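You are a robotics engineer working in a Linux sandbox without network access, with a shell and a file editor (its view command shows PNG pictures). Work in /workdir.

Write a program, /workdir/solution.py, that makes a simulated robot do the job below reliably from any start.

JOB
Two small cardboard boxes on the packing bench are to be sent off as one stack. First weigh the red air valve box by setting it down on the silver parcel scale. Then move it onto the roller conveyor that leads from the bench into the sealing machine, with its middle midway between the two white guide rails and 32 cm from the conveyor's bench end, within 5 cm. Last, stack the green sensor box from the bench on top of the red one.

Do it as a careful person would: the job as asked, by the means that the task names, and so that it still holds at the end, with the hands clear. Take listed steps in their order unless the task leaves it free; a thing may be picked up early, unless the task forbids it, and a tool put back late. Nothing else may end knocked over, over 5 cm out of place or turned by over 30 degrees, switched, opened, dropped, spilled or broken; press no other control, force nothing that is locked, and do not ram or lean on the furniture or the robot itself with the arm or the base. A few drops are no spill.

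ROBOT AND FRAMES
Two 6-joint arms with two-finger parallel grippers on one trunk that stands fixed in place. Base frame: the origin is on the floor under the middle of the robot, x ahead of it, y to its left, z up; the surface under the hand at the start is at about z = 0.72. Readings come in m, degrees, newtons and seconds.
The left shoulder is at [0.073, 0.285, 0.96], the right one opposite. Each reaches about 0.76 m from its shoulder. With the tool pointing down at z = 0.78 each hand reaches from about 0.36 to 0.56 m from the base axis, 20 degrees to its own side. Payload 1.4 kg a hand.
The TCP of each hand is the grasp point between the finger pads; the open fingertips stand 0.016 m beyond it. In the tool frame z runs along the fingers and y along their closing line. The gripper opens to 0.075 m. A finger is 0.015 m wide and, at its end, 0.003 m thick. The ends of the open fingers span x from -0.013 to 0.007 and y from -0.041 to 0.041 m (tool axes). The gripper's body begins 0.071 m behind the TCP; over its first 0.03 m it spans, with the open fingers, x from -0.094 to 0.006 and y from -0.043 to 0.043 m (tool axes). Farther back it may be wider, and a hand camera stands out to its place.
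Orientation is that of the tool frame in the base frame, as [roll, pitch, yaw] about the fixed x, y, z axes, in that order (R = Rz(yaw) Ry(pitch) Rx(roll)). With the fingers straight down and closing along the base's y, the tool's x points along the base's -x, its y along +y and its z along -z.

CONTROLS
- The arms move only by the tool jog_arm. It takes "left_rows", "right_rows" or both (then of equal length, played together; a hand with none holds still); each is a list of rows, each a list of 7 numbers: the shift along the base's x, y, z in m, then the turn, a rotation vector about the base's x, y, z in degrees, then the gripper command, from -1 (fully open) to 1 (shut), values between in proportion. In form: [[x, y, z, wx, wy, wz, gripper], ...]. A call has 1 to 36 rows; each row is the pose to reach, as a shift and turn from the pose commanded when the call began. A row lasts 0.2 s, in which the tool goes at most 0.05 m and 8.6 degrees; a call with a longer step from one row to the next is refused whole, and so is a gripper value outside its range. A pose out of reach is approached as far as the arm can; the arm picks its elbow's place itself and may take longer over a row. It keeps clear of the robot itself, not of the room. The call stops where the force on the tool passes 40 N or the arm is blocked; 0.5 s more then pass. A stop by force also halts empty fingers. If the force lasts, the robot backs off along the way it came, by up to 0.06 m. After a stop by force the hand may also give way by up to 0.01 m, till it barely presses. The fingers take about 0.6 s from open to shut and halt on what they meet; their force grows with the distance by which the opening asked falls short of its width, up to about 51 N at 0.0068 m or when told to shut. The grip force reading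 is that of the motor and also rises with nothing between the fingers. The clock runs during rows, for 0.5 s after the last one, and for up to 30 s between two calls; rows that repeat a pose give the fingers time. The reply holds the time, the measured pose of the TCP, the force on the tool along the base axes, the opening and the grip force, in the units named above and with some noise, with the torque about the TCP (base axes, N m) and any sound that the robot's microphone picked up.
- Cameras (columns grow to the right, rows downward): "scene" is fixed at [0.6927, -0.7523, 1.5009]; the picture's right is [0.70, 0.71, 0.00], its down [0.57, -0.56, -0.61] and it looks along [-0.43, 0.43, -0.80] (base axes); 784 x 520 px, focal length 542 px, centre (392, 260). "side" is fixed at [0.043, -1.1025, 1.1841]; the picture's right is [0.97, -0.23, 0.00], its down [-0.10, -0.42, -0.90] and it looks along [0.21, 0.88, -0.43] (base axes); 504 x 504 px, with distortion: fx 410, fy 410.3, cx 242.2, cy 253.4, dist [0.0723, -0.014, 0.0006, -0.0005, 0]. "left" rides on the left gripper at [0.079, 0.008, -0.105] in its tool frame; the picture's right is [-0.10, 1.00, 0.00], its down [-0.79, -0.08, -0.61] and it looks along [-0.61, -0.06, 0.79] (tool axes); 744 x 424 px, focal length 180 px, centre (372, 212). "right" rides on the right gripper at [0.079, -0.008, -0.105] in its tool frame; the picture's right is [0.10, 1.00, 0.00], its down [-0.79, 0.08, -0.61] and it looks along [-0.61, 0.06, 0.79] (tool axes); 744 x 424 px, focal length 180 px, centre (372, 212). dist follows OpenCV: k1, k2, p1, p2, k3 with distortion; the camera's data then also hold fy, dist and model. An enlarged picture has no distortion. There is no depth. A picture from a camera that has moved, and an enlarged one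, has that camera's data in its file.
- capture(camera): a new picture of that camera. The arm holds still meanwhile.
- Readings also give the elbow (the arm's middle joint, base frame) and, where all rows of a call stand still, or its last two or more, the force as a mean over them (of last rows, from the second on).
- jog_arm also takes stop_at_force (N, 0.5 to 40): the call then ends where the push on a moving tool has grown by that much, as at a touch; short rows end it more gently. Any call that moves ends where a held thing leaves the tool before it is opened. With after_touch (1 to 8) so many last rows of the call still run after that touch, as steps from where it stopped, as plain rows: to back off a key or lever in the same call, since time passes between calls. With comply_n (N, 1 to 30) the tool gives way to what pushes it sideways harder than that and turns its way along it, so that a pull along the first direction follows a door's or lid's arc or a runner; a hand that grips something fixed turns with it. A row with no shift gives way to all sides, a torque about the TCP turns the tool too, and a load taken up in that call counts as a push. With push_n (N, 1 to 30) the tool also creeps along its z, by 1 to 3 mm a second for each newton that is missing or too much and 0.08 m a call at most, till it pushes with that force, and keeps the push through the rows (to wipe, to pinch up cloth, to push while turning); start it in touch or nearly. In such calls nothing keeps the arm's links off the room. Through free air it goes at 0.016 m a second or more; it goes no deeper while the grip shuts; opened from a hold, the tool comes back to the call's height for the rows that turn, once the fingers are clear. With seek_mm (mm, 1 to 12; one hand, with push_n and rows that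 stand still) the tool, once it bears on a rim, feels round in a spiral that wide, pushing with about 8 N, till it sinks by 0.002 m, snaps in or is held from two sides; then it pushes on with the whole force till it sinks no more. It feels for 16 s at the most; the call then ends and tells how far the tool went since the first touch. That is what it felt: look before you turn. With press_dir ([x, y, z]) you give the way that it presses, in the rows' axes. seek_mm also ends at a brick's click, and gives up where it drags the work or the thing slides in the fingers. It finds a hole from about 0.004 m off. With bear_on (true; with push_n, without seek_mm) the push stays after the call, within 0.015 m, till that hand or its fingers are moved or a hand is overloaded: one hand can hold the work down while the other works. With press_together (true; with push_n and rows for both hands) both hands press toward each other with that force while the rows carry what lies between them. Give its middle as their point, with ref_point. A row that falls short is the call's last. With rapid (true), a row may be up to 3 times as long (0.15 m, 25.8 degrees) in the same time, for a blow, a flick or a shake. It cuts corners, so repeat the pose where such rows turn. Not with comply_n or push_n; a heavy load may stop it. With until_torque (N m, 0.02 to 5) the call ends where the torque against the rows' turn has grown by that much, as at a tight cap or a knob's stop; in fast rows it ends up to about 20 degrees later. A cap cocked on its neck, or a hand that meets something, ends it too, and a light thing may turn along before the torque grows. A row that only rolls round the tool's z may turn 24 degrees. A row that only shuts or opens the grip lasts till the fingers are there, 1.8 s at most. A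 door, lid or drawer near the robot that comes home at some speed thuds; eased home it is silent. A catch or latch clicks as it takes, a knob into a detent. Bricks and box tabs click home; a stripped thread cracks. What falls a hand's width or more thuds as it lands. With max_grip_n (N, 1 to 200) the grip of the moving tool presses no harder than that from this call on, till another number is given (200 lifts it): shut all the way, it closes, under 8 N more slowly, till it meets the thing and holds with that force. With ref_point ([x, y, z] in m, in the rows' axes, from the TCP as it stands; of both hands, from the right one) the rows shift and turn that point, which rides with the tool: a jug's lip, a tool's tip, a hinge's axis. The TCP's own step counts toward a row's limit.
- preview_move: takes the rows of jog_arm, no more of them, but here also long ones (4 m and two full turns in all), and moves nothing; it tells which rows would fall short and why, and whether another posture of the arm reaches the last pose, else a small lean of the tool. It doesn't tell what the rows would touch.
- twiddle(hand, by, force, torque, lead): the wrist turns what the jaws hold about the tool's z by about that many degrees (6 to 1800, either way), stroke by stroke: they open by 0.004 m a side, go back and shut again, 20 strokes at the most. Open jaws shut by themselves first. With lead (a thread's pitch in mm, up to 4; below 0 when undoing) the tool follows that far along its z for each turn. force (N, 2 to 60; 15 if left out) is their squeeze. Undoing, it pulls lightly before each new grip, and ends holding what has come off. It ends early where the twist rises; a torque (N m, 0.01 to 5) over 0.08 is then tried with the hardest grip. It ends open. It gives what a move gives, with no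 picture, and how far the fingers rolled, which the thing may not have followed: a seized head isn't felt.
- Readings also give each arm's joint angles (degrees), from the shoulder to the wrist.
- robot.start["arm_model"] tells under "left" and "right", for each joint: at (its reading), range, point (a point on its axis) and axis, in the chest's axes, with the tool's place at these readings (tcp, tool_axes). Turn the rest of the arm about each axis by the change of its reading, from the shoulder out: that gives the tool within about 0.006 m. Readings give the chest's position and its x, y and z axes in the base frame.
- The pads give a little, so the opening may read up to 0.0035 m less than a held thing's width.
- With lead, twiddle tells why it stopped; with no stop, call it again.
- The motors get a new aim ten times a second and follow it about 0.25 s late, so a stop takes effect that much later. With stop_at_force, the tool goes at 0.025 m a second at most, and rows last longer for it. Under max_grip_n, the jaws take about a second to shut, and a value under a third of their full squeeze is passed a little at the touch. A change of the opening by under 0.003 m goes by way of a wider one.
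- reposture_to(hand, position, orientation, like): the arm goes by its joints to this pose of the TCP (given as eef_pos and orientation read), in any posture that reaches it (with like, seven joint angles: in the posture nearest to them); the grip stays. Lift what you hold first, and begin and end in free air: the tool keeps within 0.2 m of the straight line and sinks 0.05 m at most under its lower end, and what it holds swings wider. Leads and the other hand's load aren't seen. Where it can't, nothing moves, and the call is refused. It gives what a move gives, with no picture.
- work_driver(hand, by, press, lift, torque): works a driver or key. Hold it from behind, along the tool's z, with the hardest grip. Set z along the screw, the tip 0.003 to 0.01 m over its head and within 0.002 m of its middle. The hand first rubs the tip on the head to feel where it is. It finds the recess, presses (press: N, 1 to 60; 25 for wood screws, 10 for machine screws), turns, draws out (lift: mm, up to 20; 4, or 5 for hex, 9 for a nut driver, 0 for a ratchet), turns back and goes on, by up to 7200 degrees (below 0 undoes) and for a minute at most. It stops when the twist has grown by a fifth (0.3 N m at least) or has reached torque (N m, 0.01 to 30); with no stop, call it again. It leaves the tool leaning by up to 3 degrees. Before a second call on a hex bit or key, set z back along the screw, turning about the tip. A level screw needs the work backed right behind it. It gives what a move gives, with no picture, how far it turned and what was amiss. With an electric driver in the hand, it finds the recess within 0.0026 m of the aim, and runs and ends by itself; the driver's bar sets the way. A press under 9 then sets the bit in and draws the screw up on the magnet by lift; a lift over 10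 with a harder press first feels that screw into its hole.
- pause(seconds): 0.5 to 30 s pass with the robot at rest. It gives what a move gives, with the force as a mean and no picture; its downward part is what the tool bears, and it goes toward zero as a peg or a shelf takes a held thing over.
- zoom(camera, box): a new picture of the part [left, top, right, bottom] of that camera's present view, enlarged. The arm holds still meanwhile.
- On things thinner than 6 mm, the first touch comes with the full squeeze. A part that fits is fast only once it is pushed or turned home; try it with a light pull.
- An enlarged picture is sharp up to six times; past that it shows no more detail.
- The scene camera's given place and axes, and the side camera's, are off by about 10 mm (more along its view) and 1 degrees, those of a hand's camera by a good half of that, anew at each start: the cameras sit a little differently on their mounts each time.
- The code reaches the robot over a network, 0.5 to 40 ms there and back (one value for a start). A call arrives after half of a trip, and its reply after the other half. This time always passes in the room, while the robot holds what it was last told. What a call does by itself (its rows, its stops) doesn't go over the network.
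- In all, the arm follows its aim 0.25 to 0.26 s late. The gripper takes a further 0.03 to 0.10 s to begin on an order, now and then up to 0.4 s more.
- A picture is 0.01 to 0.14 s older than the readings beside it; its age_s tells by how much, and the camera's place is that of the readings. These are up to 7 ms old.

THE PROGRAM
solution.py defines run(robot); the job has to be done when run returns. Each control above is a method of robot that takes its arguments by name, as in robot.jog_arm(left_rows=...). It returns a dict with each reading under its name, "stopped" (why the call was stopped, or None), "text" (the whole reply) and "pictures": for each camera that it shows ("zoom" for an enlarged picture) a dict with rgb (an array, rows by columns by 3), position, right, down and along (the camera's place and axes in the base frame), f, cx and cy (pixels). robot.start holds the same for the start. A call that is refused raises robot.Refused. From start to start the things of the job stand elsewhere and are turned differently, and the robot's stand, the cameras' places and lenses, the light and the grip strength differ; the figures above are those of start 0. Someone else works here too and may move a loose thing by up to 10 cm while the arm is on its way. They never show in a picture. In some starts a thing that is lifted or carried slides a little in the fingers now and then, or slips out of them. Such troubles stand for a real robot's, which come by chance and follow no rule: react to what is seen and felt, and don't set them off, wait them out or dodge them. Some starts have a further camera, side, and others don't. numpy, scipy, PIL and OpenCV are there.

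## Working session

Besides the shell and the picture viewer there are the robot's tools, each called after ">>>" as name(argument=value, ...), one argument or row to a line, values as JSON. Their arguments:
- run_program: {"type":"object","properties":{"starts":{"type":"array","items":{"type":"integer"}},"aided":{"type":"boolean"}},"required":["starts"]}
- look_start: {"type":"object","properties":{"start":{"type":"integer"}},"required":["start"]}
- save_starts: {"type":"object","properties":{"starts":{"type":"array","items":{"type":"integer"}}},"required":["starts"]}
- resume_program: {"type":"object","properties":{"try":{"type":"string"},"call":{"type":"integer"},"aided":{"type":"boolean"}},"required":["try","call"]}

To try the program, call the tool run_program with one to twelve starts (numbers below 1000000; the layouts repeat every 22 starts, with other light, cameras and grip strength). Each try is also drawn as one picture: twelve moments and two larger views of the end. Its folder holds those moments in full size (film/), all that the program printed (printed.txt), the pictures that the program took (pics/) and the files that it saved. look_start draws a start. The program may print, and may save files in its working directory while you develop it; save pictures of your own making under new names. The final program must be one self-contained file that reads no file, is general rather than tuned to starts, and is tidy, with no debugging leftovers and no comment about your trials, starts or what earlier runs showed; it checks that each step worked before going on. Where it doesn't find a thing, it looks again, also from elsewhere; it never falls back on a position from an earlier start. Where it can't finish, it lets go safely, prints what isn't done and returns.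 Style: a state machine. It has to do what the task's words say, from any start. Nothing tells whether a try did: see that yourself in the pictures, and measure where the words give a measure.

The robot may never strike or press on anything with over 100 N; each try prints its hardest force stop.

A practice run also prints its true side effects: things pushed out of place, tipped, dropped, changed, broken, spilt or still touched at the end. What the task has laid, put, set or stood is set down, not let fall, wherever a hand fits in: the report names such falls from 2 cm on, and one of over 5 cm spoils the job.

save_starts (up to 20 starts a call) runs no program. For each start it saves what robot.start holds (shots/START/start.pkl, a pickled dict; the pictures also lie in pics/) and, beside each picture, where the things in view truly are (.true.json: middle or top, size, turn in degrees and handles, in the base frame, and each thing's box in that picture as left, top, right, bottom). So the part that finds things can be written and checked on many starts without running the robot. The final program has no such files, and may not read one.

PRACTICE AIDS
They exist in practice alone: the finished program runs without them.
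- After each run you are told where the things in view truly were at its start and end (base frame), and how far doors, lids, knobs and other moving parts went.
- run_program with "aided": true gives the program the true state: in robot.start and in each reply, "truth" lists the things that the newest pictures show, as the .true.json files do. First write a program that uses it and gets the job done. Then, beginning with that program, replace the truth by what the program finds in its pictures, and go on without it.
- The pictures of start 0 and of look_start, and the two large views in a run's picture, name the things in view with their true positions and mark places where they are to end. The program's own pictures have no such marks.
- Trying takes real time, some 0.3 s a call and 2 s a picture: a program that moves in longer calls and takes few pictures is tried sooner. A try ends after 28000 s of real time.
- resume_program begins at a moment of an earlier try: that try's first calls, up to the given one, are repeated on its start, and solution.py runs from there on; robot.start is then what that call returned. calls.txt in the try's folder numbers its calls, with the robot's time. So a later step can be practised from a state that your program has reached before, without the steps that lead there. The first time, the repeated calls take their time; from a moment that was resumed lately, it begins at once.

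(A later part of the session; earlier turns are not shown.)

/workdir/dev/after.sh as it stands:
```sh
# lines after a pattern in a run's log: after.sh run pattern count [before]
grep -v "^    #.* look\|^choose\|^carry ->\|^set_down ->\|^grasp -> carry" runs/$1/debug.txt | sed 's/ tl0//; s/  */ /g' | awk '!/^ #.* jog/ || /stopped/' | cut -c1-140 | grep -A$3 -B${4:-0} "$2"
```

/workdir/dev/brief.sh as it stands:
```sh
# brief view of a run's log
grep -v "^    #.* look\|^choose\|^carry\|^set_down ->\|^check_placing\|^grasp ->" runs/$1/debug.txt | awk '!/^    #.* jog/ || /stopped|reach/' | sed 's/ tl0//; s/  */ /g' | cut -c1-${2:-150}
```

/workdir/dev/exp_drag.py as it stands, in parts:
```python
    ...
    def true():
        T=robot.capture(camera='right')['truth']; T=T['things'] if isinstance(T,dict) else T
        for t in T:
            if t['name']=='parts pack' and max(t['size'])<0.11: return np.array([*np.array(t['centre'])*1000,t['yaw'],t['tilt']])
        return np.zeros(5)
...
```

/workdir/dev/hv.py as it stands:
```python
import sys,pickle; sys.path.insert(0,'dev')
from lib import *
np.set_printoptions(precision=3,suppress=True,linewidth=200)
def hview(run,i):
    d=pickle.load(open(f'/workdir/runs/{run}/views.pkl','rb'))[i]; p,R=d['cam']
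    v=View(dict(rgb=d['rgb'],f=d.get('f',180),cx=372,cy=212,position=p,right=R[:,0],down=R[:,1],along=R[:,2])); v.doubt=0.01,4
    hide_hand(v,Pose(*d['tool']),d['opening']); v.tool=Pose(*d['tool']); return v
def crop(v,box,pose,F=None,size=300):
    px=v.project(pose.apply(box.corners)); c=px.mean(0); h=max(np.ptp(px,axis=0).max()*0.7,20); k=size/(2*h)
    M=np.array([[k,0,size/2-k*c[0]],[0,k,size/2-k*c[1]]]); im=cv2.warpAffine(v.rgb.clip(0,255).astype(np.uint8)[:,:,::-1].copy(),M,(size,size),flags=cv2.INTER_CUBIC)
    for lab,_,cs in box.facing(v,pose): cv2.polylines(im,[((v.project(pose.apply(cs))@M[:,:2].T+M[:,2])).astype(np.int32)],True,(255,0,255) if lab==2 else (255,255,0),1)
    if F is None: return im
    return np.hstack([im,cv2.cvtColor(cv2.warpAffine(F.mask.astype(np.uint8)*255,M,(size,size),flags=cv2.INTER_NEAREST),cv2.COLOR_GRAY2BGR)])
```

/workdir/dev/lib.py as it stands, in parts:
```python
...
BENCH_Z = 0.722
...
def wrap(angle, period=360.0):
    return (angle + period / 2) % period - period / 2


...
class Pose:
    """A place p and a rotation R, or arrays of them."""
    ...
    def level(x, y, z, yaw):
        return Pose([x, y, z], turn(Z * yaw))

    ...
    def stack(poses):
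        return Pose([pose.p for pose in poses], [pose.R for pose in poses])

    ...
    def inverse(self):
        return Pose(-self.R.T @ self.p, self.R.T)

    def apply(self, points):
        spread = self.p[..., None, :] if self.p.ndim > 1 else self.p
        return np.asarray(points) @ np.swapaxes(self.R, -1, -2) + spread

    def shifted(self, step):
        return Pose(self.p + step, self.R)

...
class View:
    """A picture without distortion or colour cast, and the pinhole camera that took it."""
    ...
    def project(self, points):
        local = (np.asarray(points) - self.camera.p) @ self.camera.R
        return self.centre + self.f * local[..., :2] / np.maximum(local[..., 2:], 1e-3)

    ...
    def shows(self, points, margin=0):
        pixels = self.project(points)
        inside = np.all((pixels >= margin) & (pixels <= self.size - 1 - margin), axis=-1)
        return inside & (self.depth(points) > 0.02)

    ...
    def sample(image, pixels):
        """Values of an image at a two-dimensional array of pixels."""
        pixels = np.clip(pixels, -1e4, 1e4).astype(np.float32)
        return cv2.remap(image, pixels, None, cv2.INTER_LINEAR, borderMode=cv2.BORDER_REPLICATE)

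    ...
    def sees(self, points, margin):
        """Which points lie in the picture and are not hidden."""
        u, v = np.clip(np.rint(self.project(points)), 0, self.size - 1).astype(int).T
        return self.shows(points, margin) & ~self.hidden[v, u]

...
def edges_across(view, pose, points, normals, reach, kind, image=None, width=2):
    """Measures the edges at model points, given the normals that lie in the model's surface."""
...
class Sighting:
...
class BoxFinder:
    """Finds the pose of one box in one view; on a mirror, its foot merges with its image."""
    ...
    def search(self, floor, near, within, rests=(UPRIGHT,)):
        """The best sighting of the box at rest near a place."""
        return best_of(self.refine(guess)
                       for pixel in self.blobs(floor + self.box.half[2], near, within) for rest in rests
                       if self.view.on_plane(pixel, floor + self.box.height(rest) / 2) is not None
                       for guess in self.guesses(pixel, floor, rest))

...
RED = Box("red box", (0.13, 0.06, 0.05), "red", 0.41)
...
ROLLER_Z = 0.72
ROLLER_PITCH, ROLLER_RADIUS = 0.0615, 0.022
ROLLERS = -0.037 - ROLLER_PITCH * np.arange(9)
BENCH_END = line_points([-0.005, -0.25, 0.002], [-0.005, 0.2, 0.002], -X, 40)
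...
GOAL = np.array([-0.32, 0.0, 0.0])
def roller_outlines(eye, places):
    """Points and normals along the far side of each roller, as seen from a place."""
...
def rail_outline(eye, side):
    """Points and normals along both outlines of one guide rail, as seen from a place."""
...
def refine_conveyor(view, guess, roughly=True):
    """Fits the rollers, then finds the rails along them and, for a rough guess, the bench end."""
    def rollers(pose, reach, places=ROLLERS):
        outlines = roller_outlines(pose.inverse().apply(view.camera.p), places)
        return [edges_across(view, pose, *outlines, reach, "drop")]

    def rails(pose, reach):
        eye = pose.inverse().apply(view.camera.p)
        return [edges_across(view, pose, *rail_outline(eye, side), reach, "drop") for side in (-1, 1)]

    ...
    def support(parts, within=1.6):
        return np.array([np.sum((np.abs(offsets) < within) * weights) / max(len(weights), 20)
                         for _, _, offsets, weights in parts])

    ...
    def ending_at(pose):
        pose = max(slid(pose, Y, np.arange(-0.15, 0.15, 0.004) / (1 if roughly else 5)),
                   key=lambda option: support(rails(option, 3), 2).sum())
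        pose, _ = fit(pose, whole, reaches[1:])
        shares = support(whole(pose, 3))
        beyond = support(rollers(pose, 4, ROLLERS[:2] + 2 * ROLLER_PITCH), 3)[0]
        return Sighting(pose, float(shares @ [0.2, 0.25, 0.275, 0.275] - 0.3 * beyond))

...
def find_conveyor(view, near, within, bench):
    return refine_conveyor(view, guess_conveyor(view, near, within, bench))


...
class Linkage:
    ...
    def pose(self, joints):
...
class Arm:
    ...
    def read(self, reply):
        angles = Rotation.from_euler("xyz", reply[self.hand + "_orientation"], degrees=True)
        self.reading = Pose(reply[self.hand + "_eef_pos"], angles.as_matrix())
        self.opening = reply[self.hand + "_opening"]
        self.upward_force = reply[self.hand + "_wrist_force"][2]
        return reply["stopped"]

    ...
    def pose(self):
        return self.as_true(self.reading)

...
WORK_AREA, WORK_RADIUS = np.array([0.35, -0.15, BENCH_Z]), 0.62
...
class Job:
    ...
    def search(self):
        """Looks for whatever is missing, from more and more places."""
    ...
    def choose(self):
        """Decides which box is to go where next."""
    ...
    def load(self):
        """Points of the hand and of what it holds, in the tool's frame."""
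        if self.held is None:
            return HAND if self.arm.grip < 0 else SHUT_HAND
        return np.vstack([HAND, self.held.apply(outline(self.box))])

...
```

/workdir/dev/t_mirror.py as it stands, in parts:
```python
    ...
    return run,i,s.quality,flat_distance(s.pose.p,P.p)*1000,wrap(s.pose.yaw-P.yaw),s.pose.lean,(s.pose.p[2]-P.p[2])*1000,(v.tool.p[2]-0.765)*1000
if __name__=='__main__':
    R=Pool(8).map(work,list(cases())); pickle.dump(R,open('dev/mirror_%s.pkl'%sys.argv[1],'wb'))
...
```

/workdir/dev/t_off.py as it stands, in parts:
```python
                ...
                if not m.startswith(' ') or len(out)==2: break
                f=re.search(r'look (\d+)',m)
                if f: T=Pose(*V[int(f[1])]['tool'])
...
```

>>> run_program(
  starts=[1104,1105],
)

```text
start 1104: the program ran to its end; ended at 111 s after 86 calls; force stops 0; side effects: none; picture: runs/031_start1104/film.png
truly, at the start (base frame, m): parts pack middle [0.417, -0.289, 0.747], turned 93.0 degrees; parcel scale pan top [0.423, -0.5, 0.74], turned 90.0 degrees; infeed conveyor top [0.025, -0.536, 0.72], turned 90.0 degrees; parts pack middle [0.548, -0.278, 0.742], turned 168.0 degrees; measuring jug middle [0.45, 0.18, 0.794], turned 70.0 degrees; parcel scale middle [0.441, -0.5, 0.731], turned 90.0 degrees; second infeed roller middle [0.247, -0.568, 0.698], turned to 0.0 degrees (shut 0.0, open 360.0); first infeed roller middle [0.308, -0.568, 0.698], turned to 0.0 degrees (shut 0.0, open 360.0); parcel scale tare button middle [0.527, -0.445, 0.741], slid to -0.0 (shut 0.0, open 0.002); third infeed roller middle [0.185, -0.568, 0.698], turned to 0.0 degrees (shut 0.0, open 360.0); fourth infeed roller middle [0.124, -0.568, 0.698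], turned to 0.0 degrees (shut 0.0, open 360.0); fifth infeed roller middle [0.062, -0.568, 0.698], turned to 0.0 degrees (shut 0.0, open 360.0)
truly, at the end (base frame, m): parts pack middle [0.032, -0.582, 0.745], turned -3.0 degrees; parcel scale pan top [0.423, -0.5, 0.74], turned 90.0 degrees; infeed conveyor top [0.025, -0.536, 0.72], turned 90.0 degrees; parts pack middle [0.032, -0.582, 0.79], turned -3.0 degrees; pen pot middle [0.43, 0.59, 0.771], turned 90.0 degrees; measuring jug middle [0.45, 0.18, 0.794], turned 70.0 degrees; parcel scale middle [0.441, -0.5, 0.731], turned 90.0 degrees; spray bottle trigger middle [0.595, 0.558, 0.947], turned to -0.0 degrees (shut 0.0, open 20.0); parcel scale tare button middle [0.527, -0.445, 0.741], slid to -0.0 (shut 0.0, open 0.002); first infeed roller middle [0.308, -0.568, 0.698], turned to 0.0 degrees (shut 0.0, open 360.0); second infeed roller middle [0.247, -0.568, 0.698], turned to 0.0 degrees (shut 0.0, open 360.0); third infeed roller middle [0.185, -0.568, 0.698], turned to 0.0 degrees (shut 0.0, open 360.0); fourth infeed roller middle [0.124, -0.568, 0.698], turned to 0.0 degrees (shut 0.0, open 360.0); spray bottle middle [0.63, 0.57, 0.857], turned 20.0 degrees
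truly, parts that move: second infeed roller turns from 0 (shut) to 360 (open) degrees: 0 at the start, 0 to 0 on the way, 0 at the end; first infeed roller turns from 0 (shut) to 360 (open) degrees: 0 at the start, 0 to 0 on the way, 0 at the end; parcel scale tare button slides from 0 (shut) to 2 (open) mm: -0 at the start, -0 to -0 on the way, -0 at the end; third infeed roller turns from 0 (shut) to 360 (open) degrees: 0 at the start, 0 to 0 on the way, 0 at the end; fourth infeed roller turns from 0 (shut) to 360 (open) degrees: 0 at the start, 0 to 0 on the way, 0 at the end; fifth infeed roller turns from 0 (shut) to 360 (open) degrees: 0 at the start, 0 to 0 on the way, -0 at the end; spray bottle trigger turns from 0 (shut) to 20 (open) degrees: -0 at the start, -0 to -0 on the way, -0 at the end; sixth infeed roller turns from 0 (shut) to 360 (open) degrees: 0 at the start, 0 to 0 on the way, -0 at the end
The red box is weighed.
Done: the red box is weighed and lies on the conveyor, with the green box on top.

start 1105: the program ran to its end; ended at 158 s after 113 calls; force stops 0; side effects: none; picture: runs/031_start1105/film.png
truly, at the start (base frame, m): parts pack middle [0.383, 0.222, 0.747], turned -16.0 degrees; parcel scale pan top [0.569, 0.312, 0.74], turned 180.0 degrees; infeed conveyor top [0.536, -0.125, 0.72], turned 180.0 degrees; parts pack middle [0.314, 0.389, 0.742], turned -97.0 degrees; plain side flap of box a-twelve middle [0.125, 0.66, 1.025], turned to -5.0 degrees (shut 90.0, open -10.0); parcel scale tare button middle [0.514, 0.416, 0.741], slid to -0.0 (shut 0.0, open 0.002); third infeed roller middle [0.568, 0.035, 0.698], turned to 0.0 degrees (shut 0.0, open 360.0); fourth infeed roller middle [0.568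, -0.027, 0.698], turned to 0.0 degrees (shut 0.0, open 360.0); sealed parcel middle [0.53, 0.6, 0.772], turned -177.0 degrees; second infeed roller middle [0.568, 0.096, 0.698], turned to 0.0 degrees (shut 0.0, open 360.0); fifth infeed roller middle [0.568, -0.088, 0.698], turned to 0.0 degrees (shut 0.0, open 360.0); parcel scale middle [0.569, 0.33, 0.731], turned 180.0 degrees; first infeed roller middle [0.568, 0.158, 0.698], turned to 0.0 degrees (shut 0.0, open 360.0); sixth infeed roller middle [0.568, -0.15, 0.698], turned to 0.0 degrees (shut 0.0, open 360.0); far end flap of box a-twelve middle [0.363, 0.823, 1.023], turned to -3.0 degrees (shut 90.0, open -10.0); seventh infeed roller middle [0.568, -0.211, 0.698], turned to 0.0 degrees (shut 0.0, open 360.0)
truly, at the end (base frame, m): parts pack middle [0.523, -0.184, 0.745], turned 120.0 degrees; parcel scale pan top [0.569, 0.312, 0.74], turned 180.0 degrees; infeed conveyor top [0.536, -0.125, 0.72], turned 180.0 degrees; parts pack middle [0.524, -0.177, 0.79], turned 121.0 degrees; plain side flap of box a-twelve middle [0.125, 0.66, 1.025], turned to -5.0 degrees (shut 90.0, open -10.0); flap kicker middle [0.527, -0.512, 1.141], turned to -0.0 degrees (shut 0.0, open 92.0); parcel scale tare button middle [0.514, 0.416, 0.741], slid to -0.0 (shut 0.0, open 0.002); sealed parcel middle [0.53, 0.6, 0.772], turned -177.0 degrees; near end flap of the unmarked box middle [0.536, -0.607, 0.949], turned to 86.7 degrees (shut 90.0, open -10.0); parcel scale middle [0.569, 0.33, 0.731], turned 180.0 degrees; eighth infeed roller middle [0.568, -0.272, 0.698], turned to 0.0 degrees (shut 0.0, open 360.0); ninth infeed roller middle [0.568, -0.334, 0.698], turned to 0.0 degrees (shut 0.0, open 360.0);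 far end flap of box a-twelve middle [0.363, 0.823, 1.023], turned to -3.0 degrees (shut 90.0, open -10.0); seventh infeed roller middle [0.568, -0.211, 0.698], turned to 0.0 degrees (shut 0.0, open 360.0); tenth infeed roller middle [0.568, -0.395, 0.698], turned to 0.0 degrees (shut 0.0, open 360.0); sixth infeed roller middle [0.568, -0.15, 0.698], turned to 0.0 degrees (shut 0.0, open 360.0)
truly, parts that move: plain side flap of box a-twelve turns from 90 (shut) to -10 (open) degrees: -5 at the start, -5 to -5 on the way, -5 at the end; parcel scale tare button slides from 0 (shut) to 2 (open) mm: -0 at the start, -0 to -0 on the way, -0 at the end; third infeed roller turns from 0 (shut) to 360 (open) degrees: 0 at the start, 0 to 0 on the way, 0 at the end; fourth infeed roller turns from 0 (shut) to 360 (open) degrees: 0 at the start, 0 to 0 on the way, 0 at the end; second infeed roller turns from 0 (shut) to 360 (open) degrees: 0 at the start, 0 to 0 on the way, 0 at the end; fifth infeed roller turns from 0 (shut) to 360 (open) degrees: 0 at the start, 0 to 0 on the way, 0 at the end; first infeed roller turns from 0 (shut) to 360 (open) degrees: 0 at the start, 0 to 0 on the way, 0 at the end; sixth infeed roller turns from 0 (shut) to 360 (open) degrees: 0 at the start, 0 to 0 on the way, 0 at the end
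The red box is weighed.
Done: the red box is weighed and lies on the conveyor, with the green box on top.
```

```bash
cd /workdir && for s in 1104 1105; do grep "find \|^search\|^check_conv\|conve\|^finish" runs/031_start$s/debug.txt | sed 's/  */ /g' | cut -c1-260; echo; done; sh dev/brief.sh 031_start1105 | tail -32
```

```text
 find red box scene 0.94
 find green box scene 0.89
 find scale scene 0.95
 find conveyor scene 0.74
search -> check_conveyor red b [ 418.9 -285.3 747. ] y93 l0 green [ 546.8 -277.1 742. ] y167 l0 scale [ 421.4 -495. 740. ] y-0 l0 conve [ 29.4 -525.9 720. ] y-1 l0 
check_conveyor -> choose red b [ 406.4 -306.9 747. ] y93 l0 green [ 534.3 -298.7 742. ] y167 l0 scale [ 408.9 -516.6 740. ] y-0 l0 conve [ 16.9 -547.6 720. ] y-1 l0 
 target [ 23.2 -547.6 745. ] -1 conveyor
 target [ 23.2 -547.6 745. ] -1 conveyor
 confirm True 0.37 conve [ 2.3 -555.4 720. ] y-1 l0
 target [ 8.5 -555.5 745. ] -1 conveyor
 confirm True 0.4 conve [ 3. -594.3 720. ] y-1 l0
 target [ 9.2 -594.4 745. ] -1 conveyor
 confirm True 0.36 conve [ 3.8 -585.1 720. ] y-1 l0
finish -> None red b [ 13.8 -594.8 745. ] y-1 l0 green [ 15.9 -592.2 790. ] y-1 l0 scale [ 421.9 -509.6 740. ] y2 l0 conve [ 3.8 -585.1 720. ] y-1 l0 

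 find red box scene 0.97
 find green box scene 0.85
 find scale scene 0.91
 find conveyor scene 0.93
search -> check_conveyor red b [363.7 245.5 747. ] y-16 l0 green [306.3 416.1 742. ] y-96 l0 scale [560.5 338.6 740. ] y90 l0 conve [527.2 -97.7 720. ] y90 l0 
check_conveyor -> choose red b [363.7 245.5 747. ] y-16 l0 green [306.3 416.1 742. ] y-96 l0 scale [560.5 338.6 740. ] y90 l0 conve [ 528.6 -178.9 720. ] y90 l0 
 target [ 528.7 -172.6 745. ] 120 conveyor
 target [ 528.7 -172.6 745. ] 120 conveyor
 confirm True 0.43 conve [ 543.9 -190. 720. ] y90 l0
 target [ 528.9 -183.7 745. ] 120 conveyor
 confirm True 0.37 conve [ 533.6 -190.2 720. ] y90 l0
 target [ 528.6 -183.9 745. ] 120 conveyor
finish -> None red b [ 520.2 -172.3 745. ] y122 l0 green [ 524.6 -167.8 790. ] y123 l0 scale [569.1 311.1 740. ] y90 l0 conve [ 533.6 -190.2 720. ] y90 l0 

approach -> choose 
 sight True green [314.2 390.3 742. ] y-98 l0 q [93.7 93.7] tilt [-2.1 -2.1 0. ] sag -1.5
approach -> grasp hold [-0. -0. 6.6] [180. 0. -55.]
 sight True green [314.6 392.1 742. ] y-98 l0 q [88.8 88.8] tilt [-1.7 -1.7 0. ] sag -1.3
 sight True green [315.2 392.3 742. ] y-100 l0 q [99.7 99.7] tilt [ 0.6 -2.5 0. ] sag -2.7
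 held [ 5.8 -0.4 3.3] [ 0.5 55.1 0.3] q [99.6 99.6]
 target [ 530.4 -179.7 790. ] 120 red box
 held [5.9 0.1 3.9] [ 0.5 49.5 0.2] q [99.6 99.6]
 sight True red b [ 527. -182.7 745. ] y120 l0 q [97.3 97.3] tilt [ 1.1 -1.7 0. ] sag -3.7
 target [ 527. -182.7 790. ] 120 red box
 held [7.1 0. 5.2] [ 0.4 47.7 0.5] q [97.9 97.9]
 confirm True 0.95 red b [ 531.2 -180.2 745. ] y120 l0
 target [363.7 245.5 742. ] -135 bench
 held [7.2 0. 5.3] [ 0.4 47.8 0.2] q [98.7 98.7]
 target [363.7 245.5 742. ] -135 bench
 sight True green [366.8 247.6 742. ] y-135 l0 q [97.6 97.6] tilt [-1.2 -1.5 0. ] sag -4.9
 sight True green [360.8 256.9 742. ] y-133 l0 q [99.1 99.1] tilt [2.5 4.1 0. ] sag 3.6
approach -> grasp hold [ 0. -0. 5.1] [180. 0. -40.]
 sight True green [358.5 259.6 742. ] y-134 l0 q [99.5 99.5] tilt [3. 3.7 0. ] sag 8.5
 sight True green [358.9 260.5 742. ] y-133 l0 q [94.7 94.7] tilt [3.3 2.8 0. ] sag 9.2
 held [ 3.7 -0.1 3.9] [ 0.3 40.9 -0.3] q [99.1 99.1]
 target [ 531.2 -180.2 790. ] 120 red box
 held [ 6. -0.2 6.7] [ 0.4 36.3 0.1] q [94.2 94.2]
 sight True red b [ 521.3 -175.8 745. ] y122 l0 q [92.9 93.5] tilt [2.9 1.4 0. ] sag 5.4
 target [ 521.3 -175.8 790. ] 122 red box
 held [ 5.9 -0.2 6.5] [ 0.2 36. 0. ] q [85. 85.]
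 confirm True 0.97 red b [ 522.5 -174.4 745. ] y123 l0
 target [ 522.5 -174.4 790. ] 123 red box
 sight True green [ 524.7 -167.7 790. ] y123 l0 q [85.7 85.7] tilt [4.2 1.5 0. ] sag 1.9
 sight True green [ 524.6 -167.8 790. ] y123 l0 q [87.8 87.8] tilt [4.3 1.6 0. ] sag 1.7
 sight True red b [ 520.2 -172.3 745. ] y122 l0 q [97.6 97.6] tilt [3.4 1.7 0. ] sag 6.3
finish -> None red b [ 520.2 -172.3 745. ] y122 l0 green [ 524.6 -167.8 790. ] y123 l0 scale [569.1 311.1 740. ] y90 l0 conve [ 533.6 -190.2 720. ] y9
```

```bash
cd /workdir && grep -n -B2 "confirm.*conve\|^check_conveyor" runs/031_start1104/debug.txt runs/031_start1105/debug.txt | grep look; cat > dev/cv.py <<'E'
from hv import *
def draw_conv(v,pose,colour=(0,255,255),im=None):
    im=v.rgb.clip(0,255).astype(np.uint8)[:,:,::-1].copy() if im is None else im
    eye=pose.inverse().apply(v.camera.p)
    for pts in (roller_outlines(eye,ROLLERS)[0][::2],BENCH_END[0],rail_outline(eye,1)[0],rail_outline(eye,-1)[0]):
        W=pose.apply(pts)
        for p in v.project(W[v.shows(W)]): cv2.circle(im,tuple(map(int,p)),1,colour,-1)
    return im
def conv_at(goal,yaw): 
    P=Pose.level(*goal,ROLLER_Z,yaw); return P.shifted(-P.R@GOAL)
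E
cat > dev/t_c1.py <<'E'
from cv import *
v=hview('031_start1105',0); rough=conv_at((0.5272,-0.0977),90); s=refine_conveyor(v,rough); print(s.quality,s.pose.apply(GOAL))
a=draw_conv(v,s.pose); t=refine_conveyor(v,conv_at((0.53,-0.118),90),False); print(t.quality,t.pose.apply(GOAL)); b=draw_conv(v,t.pose,(0,255,0))
cv2.imwrite('dev/views.png',np.vstack([a,b]))
E
python dev/t_c1.py
```

```text
runs/031_start1104/debug.txt-8-    #4 look 0 r fq0.91
runs/031_start1104/debug.txt-75-    #43 look 12 r fq0.97
runs/031_start1104/debug.txt-80-    #45 look 13 r fq0.97
runs/031_start1104/debug.txt-85-    #47 look 14 r fq0.97
runs/031_start1105/debug.txt-8-    #4 look 0 l fq0.90
runs/031_start1105/debug.txt-87-    #46 look 16 l fq1.00
runs/031_start1105/debug.txt-92-    #48 look 17 l fq1.00
0.8272174216806889 [ 0.529 -0.171  0.724]
0.75171861872077 [ 0.523 -0.122  0.711]
```

View /workdir/dev/views.png

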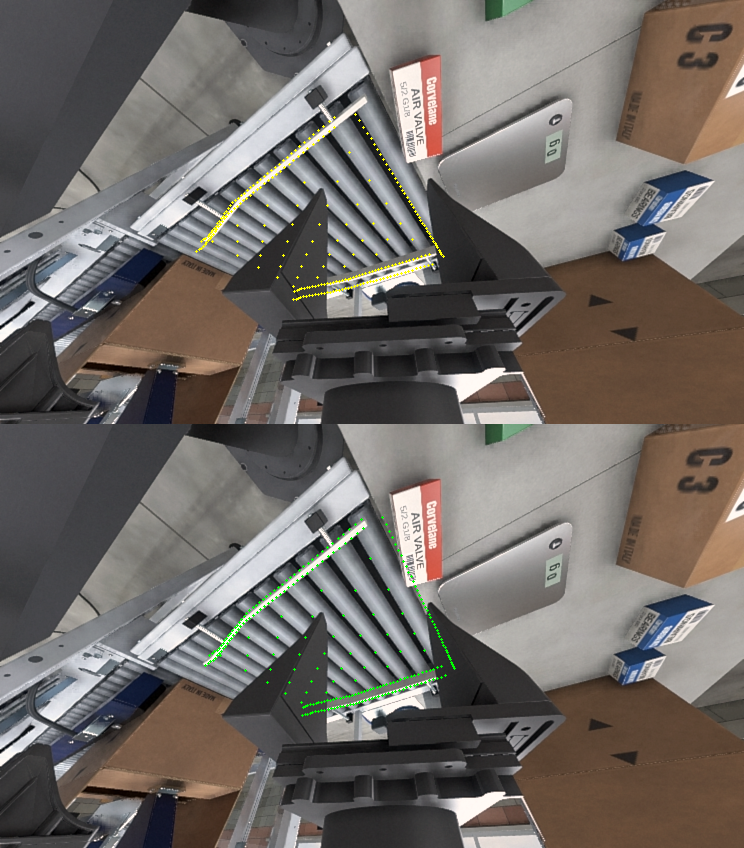

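```bash
cd /workdir && ls shots | wc -l && ls runs | sed 's/.*start//' | sort -un | wc -l && cat runs/030_start1104/pics/001_scene.json | tr -d ' \n' | cut -c1-400; echo; python - <<'E'
import json,glob,pickle
G={}
for f in sorted(glob.glob('/workdir/shots/*/pics/*scene.true.json')):
    n=int(f.split('/')[3]); T=json.load(open(f)); T=T['things'] if isinstance(T,dict) else T
    for t in T:
        if t['name']=='infeed conveyor': G.setdefault(n%22,(t['top'][:2],t['yaw']-90))
print(len(G),G); pickle.dump(G,open('/workdir/dev/goals.pkl','wb'))
E
ls shots/$(ls shots|head -1) shots/$(ls shots|head -1)/pics; nproc
```

```text
40
78
{"position":[-0.1166,-0.8061,1.4784],"right":[0.836,-0.5487,0.0],"down":[-0.4093,-0.6236,-0.666],"along":[0.3655,0.5568,-0.7459],"f":560.1,"cx":392.0,"cy":260.0,"age_s":0.04}

22 {0: ([0.025, -0.536], 0.0), 1: ([0.025, -0.586], 0.0), 10: ([0.125, -0.537], 0.0), 11: ([0.025, -0.537], 0.0), 12: ([0.125, -0.586], 0.0), 13: ([0.362, -0.326], 45.0), 14: ([0.075, -0.586], 0.0), 15: ([0.075, -0.536], 0.0), 16: ([0.362, -0.326], 45.0), 17: ([0.125, -0.487], 0.0), 18: ([0.025, -0.536], 0.0), 19: ([0.025, -0.686], 0.0), 2: ([0.075, -0.536], 0.0), 20: ([0.536, -0.125], 90.0), 21: ([0.075, -0.586], 0.0), 3: ([0.362, -0.326], 45.0), 4: ([0.025, -0.537], 0.0), 5: ([0.536, -0.125], 90.0), 6: ([0.075, -0.536], 0.0), 7: ([0.025, -0.537], 0.0), 8: ([0.075, -0.537], 0.0), 9: ([0.125, -0.537], 0.0)}
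shots/0:
pics
start.pkl

shots/0/pics:
000_left.json
000_left.png
000_left.true.json
000_right.json
000_right.png
000_right.true.json
000_scene.json
000_scene.png
000_scene.true.json
000_side.json
000_side.png
000_side.true.json
2
```

>>> save_starts(
  starts=[2000,2001,2002,2003,2004,2005,2006,2007,2008,2009,2010,2011,2012,2013,2014,2015,2016,2017,2018,2019],
)

```text
shots/2000: start.pkl, pics/000_scene.true.json, pics/000_right.true.json, pics/000_left.true.json, pics/000_side.true.json
shots/2001: start.pkl, pics/000_scene.true.json, pics/000_right.true.json, pics/000_left.true.json, pics/000_side.true.json
shots/2002: start.pkl, pics/000_scene.true.json, pics/000_right.true.json, pics/000_left.true.json, pics/000_side.true.json
shots/2003: start.pkl, pics/000_scene.true.json, pics/000_right.true.json, pics/000_left.true.json, pics/000_side.true.json
shots/2004: start.pkl, pics/000_scene.true.json, pics/000_right.true.json, pics/000_left.true.json, pics/000_side.true.json
shots/2005: start.pkl, pics/000_scene.true.json, pics/000_right.true.json, pics/000_left.true.json, pics/000_side.true.json
shots/2006: start.pkl, pics/000_scene.true.json, pics/000_right.true.json, pics/000_left.true.json, pics/000_side.true.json
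shots/2007: start.pkl, pics/000_scene.true.json, pics/000_right.true.json, pics/000_left.true.json, pics/000_side.true.json
shots/2008: start.pkl, pics/000_scene.true.json, pics/000_right.true.json, pics/000_left.true.json, pics/000_side.true.json
shots/2009: start.pkl, pics/000_scene.true.json, pics/000_right.true.json, pics/000_left.true.json, pics/000_side.true.json
shots/2010: start.pkl, pics/000_scene.true.json, pics/000_right.true.json, pics/000_left.true.json, pics/000_side.true.json
shots/2011: start.pkl, pics/000_scene.true.json, pics/000_right.true.json, pics/000_left.true.json, pics/000_side.true.json
shots/2012: start.pkl, pics/000_scene.true.json, pics/000_right.true.json, pics/000_left.true.json, pics/000_side.true.json
shots/2013: start.pkl, pics/000_scene.true.json, pics/000_right.true.json, pics/000_left.true.json, pics/000_side.true.json
shots/2014: start.pkl, pics/000_scene.true.json, pics/000_right.true.json, pics/000_left.true.json, pics/000_side.true.json
shots/2015: start.pkl, pics/000_scene.true.json, pics/000_right.true.json, pics/000_left.true.json, pics/000_side.true.json
shots/2016: start.pkl, pics/000_scene.true.json, pics/000_right.true.json, pics/000_left.true.json, pics/000_side.true.json
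shots/2017: start.pkl, pics/000_scene.true.json, pics/000_right.true.json, pics/000_left.true.json, pics/000_side.true.json
shots/2018: start.pkl, pics/000_scene.true.json, pics/000_right.true.json, pics/000_left.true.json, pics/000_side.true.json
shots/2019: start.pkl, pics/000_scene.true.json, pics/000_right.true.json, pics/000_left.true.json, pics/000_side.true.json
```

```bash
cd /workdir && cat > dev/cdata.py <<'E'
from cv import *
import glob,json,os,re
from PIL import Image
GOALS=pickle.load(open('/workdir/dev/goals.pkl','rb'))
def truth(n): g,y=GOALS[n%22]; return conv_at(g,y)
def load(png):
    d=json.load(open(png[:-4]+'.json')); d['rgb']=np.array(Image.open(png).convert('RGB')); return View(d)
def fixed():
    seen=set()
    for d in sorted(glob.glob('/workdir/shots/*'))+sorted(glob.glob('/workdir/runs/*_start*')):
        n=int(re.findall(r'\d+',os.path.basename(d))[-1])
        if n in seen or not os.path.exists(d+'/pics/000_scene.png'): continue
        seen.add(n)
        for cam in ('scene','side'):
            if os.path.exists(f'{d}/pics/000_{cam}.png'): yield cam,n,f'{d}/pics/000_{cam}.png'
def hands():
    for d in sorted(glob.glob('/workdir/runs/*_start*/debug.txt')):
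        run=d.split('/')[3]; L=open(d).read()
        if 'check_conveyor ->' not in L or int(run[:3])<15: continue
        pre=L[:L.index('check_conveyor ->')]; post=pre[pre.rindex('search ->'):]
        m=re.search(r'conve \[\s*([-\d.]+)\s+([-\d.]+)\s+[-\d.]+\s*\] y(-?\d+)',post)
        for i in re.findall(r'look (\d+)',post): yield 'hand',int(run.split('start')[1]),(run,int(i),[float(x) for x in m.groups()])
E
cat > dev/t_c2.py <<'E'
from cdata import *
import lib,inspect
from multiprocessing import Pool
src=inspect.getsource(lib.refine_conveyor)
src=src.replace("        return Sighting(pose, float(","        OUT.append((pose,shares,[support(rollers(pose,4,[ROLLERS[0]+k*ROLLER_PITCH]),3)[0] for k in (-1,0,1,2)],support(rails(pose,3)),beyond))\n        return Sighting(pose, float(")
lib.OUT=[]; exec(src,lib.__dict__)
def work(c):
    cv2.setNumThreads(1); kind,n,what=c; T=truth(n); lib.OUT.clear()
    if kind=='hand':
        v=hview(*what[:2]); r=what[2]; s=lib.refine_conveyor(v,conv_at((r[0]/1000,r[1]/1000),r[2]))
    else:
        v=load(what); s=lib.find_conveyor(v,WORK_AREA-0.1*Y,0.55,T.apply(0.1*X))
    return c,[((T.inverse().apply(p.apply(GOAL))-GOAL)*1000,wrap(p.yaw-T.yaw),sh,np.array(ro),b,p.p,p.R) for p,sh,ro,ra,b in lib.OUT]
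if __name__=='__main__':
    C=list(fixed())+list(hands()); print(len(C)); pickle.dump(Pool(2).map(work,C),open('dev/cand.pkl','wb'))
E
time python dev/t_c2.py
```

```text
308
real	1m8.543s
user	2m4.288s
sys	0m3.954s
```

```bash
cd /workdir && cat > dev/t_c3.py <<'E'
from cdata import *
from multiprocessing import Pool
REDS={}
for f in glob.glob('/workdir/shots/*/pics/*.true.json'):
    T=json.load(open(f)); T=T['things'] if isinstance(T,dict) else T
    for t in T:
        if t['name']=='parts pack' and max(t['size'])>0.11: REDS[int(f.split('/')[3])%22]=np.array(t['centre'])
def work(c):
    cv2.setNumThreads(1); kind,n,what=c
    if kind=='hand': return np.zeros(3)
    s=BoxFinder(RED,load(what)).search(BENCH_Z,REDS[n%22],0.1)
    return truth(n).R.T@(s.pose.p-REDS[n%22])*1000 if s.quality>0.5 else None
if __name__=='__main__':
    D=pickle.load(open('dev/cand.pkl','rb')); pickle.dump(Pool(2).map(work,[c for c,_ in D]),open('dev/redoff.pkl','wb'))
E
python dev/t_c3.py; cat > dev/t_c4.py <<'E'
import pickle,numpy as np
np.set_printoptions(precision=2,suppress=True,linewidth=200)
D=pickle.load(open('dev/cand.pkl','rb')); O=pickle.load(open('dev/redoff.pkl','rb'))
W=np.array([0.2,0.25,0.275,0.275])
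S={'old':lambda sh,ro,b:sh@W-0.3*b,
   'b1':lambda sh,ro,b:sh@W-0.5*ro[2],
   'sym':lambda sh,ro,b:sh@W-0.4*ro[2]-0.25*(1-ro[1]),
   'sym2':lambda sh,ro,b:sh@W-0.5*max(ro[2],ro[3])-0.2*(1-ro[1])}
for kind in ('scene','side','hand'):
    for name,f in S.items():
        M=[];E=[];Q=[]
        for (c,cands),o in zip(D,O):
            if c[0]!=kind: continue
            o=np.zeros(3) if o is None else o
            e=np.array([k[0]-o for k in cands]); q=np.array([f(*k[2:5]) for k in cands]); ok=(abs(e[:,0])<30)&(abs(e[:,1])<40)
            if not ok.any(): M.append((-9,c[1],q.max())); continue
            good=q[ok].max(); M.append((good-q[~ok].max(initial=0),c[1],good)); E.append(e[np.where(ok,q,-9).argmax()]); Q.append(good)
        M.sort(); print(kind,name,len(M),'margin pct',np.percentile([m[0] for m in M if m[0]>-9],[0,2,10,50]),'q',np.percentile(Q,[2,10,50]),'worst',[(round(float(a),2),b,round(float(g),2)) for a,b,g in M[:7]])
    print('   error along/across pct',np.percentile(np.abs(E)[:,:2],[50,90,100],axis=0).T.tolist())
E
python dev/t_c4.py
```

```text
scene old 114 margin pct [-0.    0.1   0.17  0.33] q [0.44 0.58 0.76] worst [(-9.0, 1045, 0.41), (-0.0, 1098, 0.52), (0.02, 1047, 0.29), (0.09, 1012, 0.71), (0.1, 1008, 0.72), (0.14, 2013, 0.69), (0.15, 1042, 0.44)]
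scene b1 114 margin pct [0.02 0.1  0.15 0.33] q [0.4  0.57 0.75] worst [(-9.0, 1045, 0.41), (0.02, 1098, 0.52), (0.04, 1047, 0.3), (0.1, 1042, 0.4), (0.1, 1012, 0.65), (0.11, 5, 0.6), (0.11, 28, 0.4)]
scene sym 114 margin pct [-0.02  0.09  0.18  0.42] q [0.29 0.43 0.62] worst [(-9.0, 1045, 0.2), (-0.02, 1098, 0.34), (0.05, 1047, 0.1), (0.09, 1012, 0.55), (0.11, 18, 0.29), (0.11, 28, 0.29), (0.11, 2000, 0.69)]
scene sym2 114 margin pct [0.   0.11 0.2  0.41] q [0.29 0.43 0.63] worst [(-9.0, 1045, 0.24), (0.0, 1098, 0.37), (0.04, 1047, 0.13), (0.1, 1012, 0.54), (0.12, 2000, 0.69), (0.13, 18, 0.29), (0.13, 28, 0.29)]
   error along/across pct [[2.5949004389221875, 7.299876712755554, 13.852484693683888], [3.589084874982163, 10.729191229186467, 23.27312007509558]]
side old 114 margin pct [0.01 0.05 0.13 0.25] q [0.44 0.53 0.71] worst [(-9.0, 6, 0.79), (-9.0, 13, 0.61), (-9.0, 19, 0.58), (-9.0, 32, 0.57), (-9.0, 41, 0.61), (-9.0, 1008, 0.49), (-9.0, 1013, 0.43)]
side b1 114 margin pct [0.04 0.05 0.12 0.24] q [0.45 0.53 0.71] worst [(-9.0, 6, 0.78), (-9.0, 13, 0.61), (-9.0, 19, 0.58), (-9.0, 32, 0.55), (-9.0, 41, 0.61), (-9.0, 1008, 0.5), (-9.0, 1013, 0.45)]
side sym 114 margin pct [0.01 0.08 0.13 0.29] q [0.31 0.37 0.57] worst [(-9.0, 6, 0.65), (-9.0, 13, 0.49), (-9.0, 19, 0.43), (-9.0, 32, 0.43), (-9.0, 41, 0.48), (-9.0, 1008, 0.36), (-9.0, 1013, 0.31)]
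side sym2 114 margin pct [0.04 0.1  0.14 0.29] q [0.33 0.39 0.58] worst [(-9.0, 6, 0.66), (-9.0, 13, 0.5), (-9.0, 19, 0.46), (-9.0, 32, 0.44), (-9.0, 41, 0.5), (-9.0, 1008, 0.37), (-9.0, 1013, 0.31)]
   error along/across pct [[3.0176365964654783, 8.704943671022482, 19.72505418318582], [5.349164327132616, 19.41792057166443, 29.01444201314445]]
hand old 80 margin pct [-0.08  0.08  0.21  0.35] q [0.75 0.78 0.87] worst [(-9.0, 21, 0.79), (-9.0, 1011, 0.8), (-9.0, 1099, 0.79), (-0.08, 1105, 0.75), (0.01, 5, 0.59), (0.14, 1050, 0.8), (0.17, 10, 0.87)]
hand b1 80 margin pct [-0.1   0.1   0.22  0.35] q [0.73 0.78 0.85] worst [(-9.0, 21, 0.77), (-9.0, 1011, 0.79), (-9.0, 1099, 0.77), (-0.1, 1105, 0.74), (0.02, 5, 0.59), (0.18, 10, 0.83), (0.18, 1050, 0.79)]
hand sym 80 margin pct [-0.02  0.08  0.21  0.35] q [0.61 0.63 0.72] worst [(-9.0, 21, 0.63), (-9.0, 1011, 0.65), (-9.0, 1099, 0.63), (-0.02, 1105, 0.61), (-0.0, 5, 0.41), (0.15, 1050, 0.63), (0.17, 1094, 0.65)]
hand sym2 80 margin pct [-0.01  0.09  0.23  0.38] q [0.62 0.65 0.73] worst [(-9.0, 21, 0.65), (-9.0, 1011, 0.67), (-9.0, 1099, 0.65), (-0.01, 1105, 0.63), (-0.0, 5, 0.43), (0.18, 1050, 0.66), (0.19, 10, 0.72)]
   error along/across pct [[4.442056854056853, 9.914893711813445, 13.018170081559422], [11.309863690782462, 32.73609426598235, 37.90001915481467]]
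```

```bash
cd /workdir && cat > dev/t_c5.py <<'E'
from cdata import *
rows=[]
for d in sorted(glob.glob('/workdir/runs/0[23]*_start*/debug.txt')):
    run=d.split('/')[3]; L=open(d).read(); n=int(run.split('start')[1]); T=truth(n)
    if int(run[:3]) not in (21,22,27,28,29,31): continue
    P=r'conve \[\s*([-\d.]+)\s+([-\d.]+)'
    def e(m): return np.round((T.inverse().apply([float(m[0])/1000,float(m[1])/1000,0])-GOAL)[:2]*1000).astype(int)
    s=re.findall(r'search ->.*'+P,L)[0]; c=re.findall(r'check_conveyor -> choose.*'+P,L)[0]; k=re.findall(r'confirm True ([\d.]+) '+P,L)
    print(run[-4:],n%22,e(s),e(c),' '.join(f"{x[0]}{e(x[1:])-e(c)}" for x in k[:4]).replace('  ',' '))
E
python dev/t_c5.py | sed 's/\[ */[/g; s/  */ /g' | paste - - | column -t -s$'\t' | cut -c1-170
```

```text
bash: column: command not found
```

```bash
cd /workdir && python dev/t_c5.py | sed 's/\[ */[/g; s/  */ /g' | cut -c1-100
```

```text
1000 10 [-2 0] [-2 0] 0.53[-3 2]
1008 18 [-31 8] [0 -2] 0.38[-7 -1]
1011 21 [-3 -12] [-15 -20] 0.54[-6 -12]
1012 0 [-9 3] [-6 -6] 0.37[-9 -11]
1013 1 [9 9] [-2 -5] 0.61[-5 -2]
1018 6 [27 1] [0 -6] 0.38[-15 -13] 0.35[-15 -13]
1036 2 [-1 -8] [6 14] 0.63[6 -3]
1037 3 [0 4] [2 -2] 0.71[2 6]
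1038 4 [-7 20] [-7 -15] 0.36[-13 -1]
1039 5 [-7 0] [4 -3] 0.62[-7 0]
1041 7 [10 0] [3 1] 0.33[0 0]
1042 8 [-11 -11] [-8 -19] 0.38[0 0]
1043 9 [-17 -10] [0 1] 0.55[-2 2]
1045 11 [-13 15] [-5 -15] 0.36[-7 -3]
1046 12 [4 1] [2 -9] 0.52[-8 -6]
1047 13 [3 -2] [4 -2] 0.44[0 0]
1048 14 [-18 5] [1 7] 0.61[0 -4]
1049 15 [12 -10] [0 -2] 0.41[-9 -5]
1050 16 [-8 12] [4 1] 0.44[-2 8]
1051 17 [-8 -24] [-4 -10] 0.32[-7 -3] 0.39[-7 -2]
1053 19 [13 7] [6 10] 0.6[-1 -4]
1054 20 [6 -3] [-9 8] 0.57[0 -6] 0.57[0 -8]
1056 0 [-18 6] [-7 -8] 0.35[-7 -13] 0.41[-9 -9]
1058 2 [-7 -6] [7 10] 0.51[3 1]
1059 3 [-16 -15] [1 -1] 0.73[3 5]
1061 5 [-1 8] [-2 6] 0.64[0 -6]
1065 9 [3 4] [1 3] 0.54[-3 0]
1068 12 [-8 8] [0 -9] 0.32[-10 -13]
1070 14 [12 -3] [2 5] 0.57[-1 1]
1071 15 [24 -6] [1 -3] 0.45[-3 -5]
1079 1 [7 -6] [-5 -3] 0.54[1 -7]
1082 4 [31 -26] [-7 -13] 0.34[-7 -9] 0.36[-9 -8]
1084 6 [1 -13] [2 -11] 0.35[-17 -13] 0.37[-18 -10]
1085 7 [-5 -2] [2 0] 0.43[-6 -3] 0.47[-7 -6]
1086 8 [-1 -12] [-9 -17] 0.33[-5 -14] 0.36[-8 -11]
1088 10 [13 -4] [3 -5] 0.49[-10 6]
1089 11 [-5 -14] [-4 -14] 0.32[-6 -11]
1091 13 [5 -28] [3 -1] 0.28[0 0]
1094 16 [3 8] [4 0] 0.64[-9 -9]
1096 18 [9 9] [0 3] 0.42[-6 -6]
1098 20 [-14 -10] [-8 9] 0.6[-2 -13] 0.57[1 -11]
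1099 21 [12 1] [-12 -19] 0.54[-8 -12] 0.55[-11 -12]
1079 1 [7 -6] [-5 -3] 0.53[2 -6]
1085 7 [-5 -2] [2 0] 0.37[-6 -4]
1091 13 [5 -28] [3 -1] 0.32[-2 5]
1104 4 [4 11] [-8 -11] 0.37[-15 -7] 0.4[-14 -46] 0.36[-13 -37]
1105 5 [27 9] [-54 7] 0.43[-11 -15] 0.37[-11 -5]
```

```bash
cd /workdir && cat > dev/t_c6.py <<'E'
from cdata import *
from multiprocessing import Pool
def gapness(v,P,k):
    """share of a line across the conveyor along which there is a dark groove"""
    x=-0.006+k*ROLLER_PITCH+np.linspace(-0.04,0.04,41); y=np.linspace(-0.17,0.17,35)
    W=P.apply(np.stack([*np.meshgrid(x,y),np.full((35,41),-0.006)],-1)); seen=v.sees(W.reshape(-1,3),2).reshape(35,41).all(1)
    if seen.sum()<6: return 0.
    g=np.log(View.sample(v.grey,v.project(W))[seen]+15)
    d=np.minimum(g[:,:20].max(1),g[:,21:].max(1))-g[:,12:29].min(1)
    return float(np.percentile(d,35))
def work(a):
    cv2.setNumThreads(1); (kind,n,what),cands=a
    v=hview(*what[:2]) if kind=='hand' else load(what); out=[]
    for k in cands:
        P=Pose(k[5],k[6]); e=[]
        for j in (0,1,2):
            _,_,off,w=edges_across(v,P.shifted(P.R@X*j*ROLLER_PITCH),*BENCH_END,4,'drop'); e.append(np.sum((abs(off)<3)*w)/max(len(w),20))
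        out.append((np.array(e),np.array([gapness(v,P,j) for j in (-1,0,1,2)])))
    return out
if __name__=='__main__':
    pickle.dump(Pool(2).map(work,pickle.load(open('dev/cand.pkl','rb'))),open('dev/cand2.pkl','wb'))
E
python dev/t_c6.py; cat > dev/t_c4.py <<'E'
import pickle,numpy as np
np.set_printoptions(precision=2,suppress=True,linewidth=200)
D=pickle.load(open('dev/cand.pkl','rb')); O=pickle.load(open('dev/redoff.pkl','rb')); X=pickle.load(open('dev/cand2.pkl','rb'))
W=np.array([0.2,0.25,0.275,0.275]); g=lambda x:np.clip((x-0.1)/0.4,0,1)
S={'old':lambda sh,ro,b,e,ga:sh@W-0.3*b,
   'end':lambda sh,ro,b,e,ga:sh@W-0.3*b-0.3*e[1],
   'gap':lambda sh,ro,b,e,ga:sh@W-0.4*g(ga[2])-0.3*(1-g(ga[1])),
   'gap+':lambda sh,ro,b,e,ga:sh@W-0.3*b-0.3*g(ga[2])-0.3*(1-g(ga[1]))}
for kind in ('scene','side','hand'):
    G=[]
    for name,f in S.items():
        M=[];Q=[]
        for (c,cands),o,x in zip(D,O,X):
            if c[0]!=kind: continue
            o=np.zeros(3) if o is None else o
            e=np.array([k[0]-o for k in cands]); q=np.array([f(*k[2:5],*y) for k,y in zip(cands,x)]); ok=(abs(e[:,0])<30)&(abs(e[:,1])<(60 if kind=='hand' else 40))
            if not ok.any(): continue
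            good=q[ok].max(); M.append((good-q[~ok].max(initial=0),c[1],good)); Q.append(good); G.append(x[np.where(ok,q,-9).argmax()][1])
        M.sort(); print(kind,name,len(M),'margin',np.percentile([m[0] for m in M],[0,2,10,50]),'q',np.percentile(Q,[2,10,50]),'worst',[(round(float(a),2),b,round(float(g),2)) for a,b,g in M[:4]])
    print('  groove depth at -1,0,1,2 pitches, pct 1,10,50,90,99',np.percentile(G,[1,10,50,90,99],axis=0).T.round(2).tolist())
E
python dev/t_c4.py
```

```text
scene old 113 margin [-0.    0.1   0.17  0.33] q [0.44 0.58 0.76] worst [(-0.0, 1098, 0.52), (0.02, 1047, 0.29), (0.09, 1012, 0.71), (0.1, 1008, 0.72)]
scene end 113 margin [-0.07  0.08  0.19  0.34] q [0.4  0.54 0.73] worst [(-0.07, 1098, 0.45), (0.03, 1047, 0.24), (0.07, 1042, 0.34), (0.11, 5, 0.56)]
scene gap 113 margin [-0.49  0.05  0.33  0.64] q [0.44 0.54 0.78] worst [(-0.49, 1047, -0.18), (-0.01, 4, 0.44), (0.05, 1082, 0.44), (0.06, 33, 0.4)]
scene gap+ 113 margin [-0.46  0.18  0.32  0.62] q [0.42 0.48 0.75] worst [(-0.46, 1047, -0.2), (0.12, 4, 0.43), (0.18, 1082, 0.42), (0.19, 33, 0.4)]
  groove depth at -1,0,1,2 pitches, pct 1,10,50,90,99 [[0.34, 1.21, 1.51, 1.84, 1.99], [0.02, 0.48, 0.88, 1.13, 1.24], [0.01, 0.01, 0.03, 0.05, 0.07], [0.01, 0.01, 0.02, 0.03, 0.04]]
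side old 97 margin [0.01 0.05 0.13 0.25] q [0.44 0.53 0.71] worst [(0.01, 1101, 0.78), (0.03, 17, 0.38), (0.05, 33, 0.66), (0.06, 16, 0.41)]
side end 97 margin [0.01 0.04 0.14 0.26] q [0.41 0.48 0.69] worst [(0.01, 17, 0.36), (0.02, 3, 0.48), (0.04, 5, 0.53), (0.06, 16, 0.41)]
side gap 97 margin [-0.16 -0.13 -0.05  0.48] q [0.2  0.32 0.75] worst [(-0.16, 17, 0.2), (-0.14, 2018, 0.29), (-0.13, 1079, 0.21), (-0.13, 1104, 0.19)]
side gap+ 97 margin [-0.07 -0.05  0.06  0.49] q [0.16 0.28 0.68] worst [(-0.07, 17, 0.14), (-0.06, 1071, 0.34), (-0.05, 1104, 0.16), (-0.02, 2018, 0.25)]
  groove depth at -1,0,1,2 pitches, pct 1,10,50,90,99 [[0.05, 0.57, 0.86, 1.35, 1.59], [0.01, 0.08, 0.59, 0.84, 0.92], [0.01, 0.01, 0.03, 0.06, 0.21], [0.01, 0.01, 0.02, 0.04, 0.14]]
hand old 80 margin [-0.08  0.09  0.21  0.35] q [0.75 0.79 0.87] worst [(-0.08, 1105, 0.75), (0.01, 5, 0.59), (0.14, 1050, 0.8), (0.17, 10, 0.87)]
hand end 80 margin [-0.05  0.09  0.31  0.4 ] q [0.69 0.75 0.85] worst [(-0.05, 1105, 0.67), (0.02, 5, 0.51), (0.14, 5, 0.71), (0.25, 1039, 0.7)]
hand gap 80 margin [-0.01  0.03  0.13  0.61] q [0.51 0.55 0.89] worst [(-0.01, 1048, 0.48), (0.02, 7, 0.52), (0.03, 1085, 0.51), (0.03, 1085, 0.51)]
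hand gap+ 80 margin [0.03 0.07 0.21 0.6 ] q [0.57 0.61 0.86] worst [(0.03, 1048, 0.52), (0.06, 1105, 0.65), (0.08, 7, 0.57), (0.1, 1085, 0.57)]
  groove depth at -1,0,1,2 pitches, pct 1,10,50,90,99 [[0.81, 0.9, 1.07, 1.58, 1.72], [0.74, 0.85, 0.97, 1.07, 1.2], [0.0, 0.01, 0.03, 0.49, 0.76], [0.0, 0.0, 0.01, 0.03, 0.35]]
```

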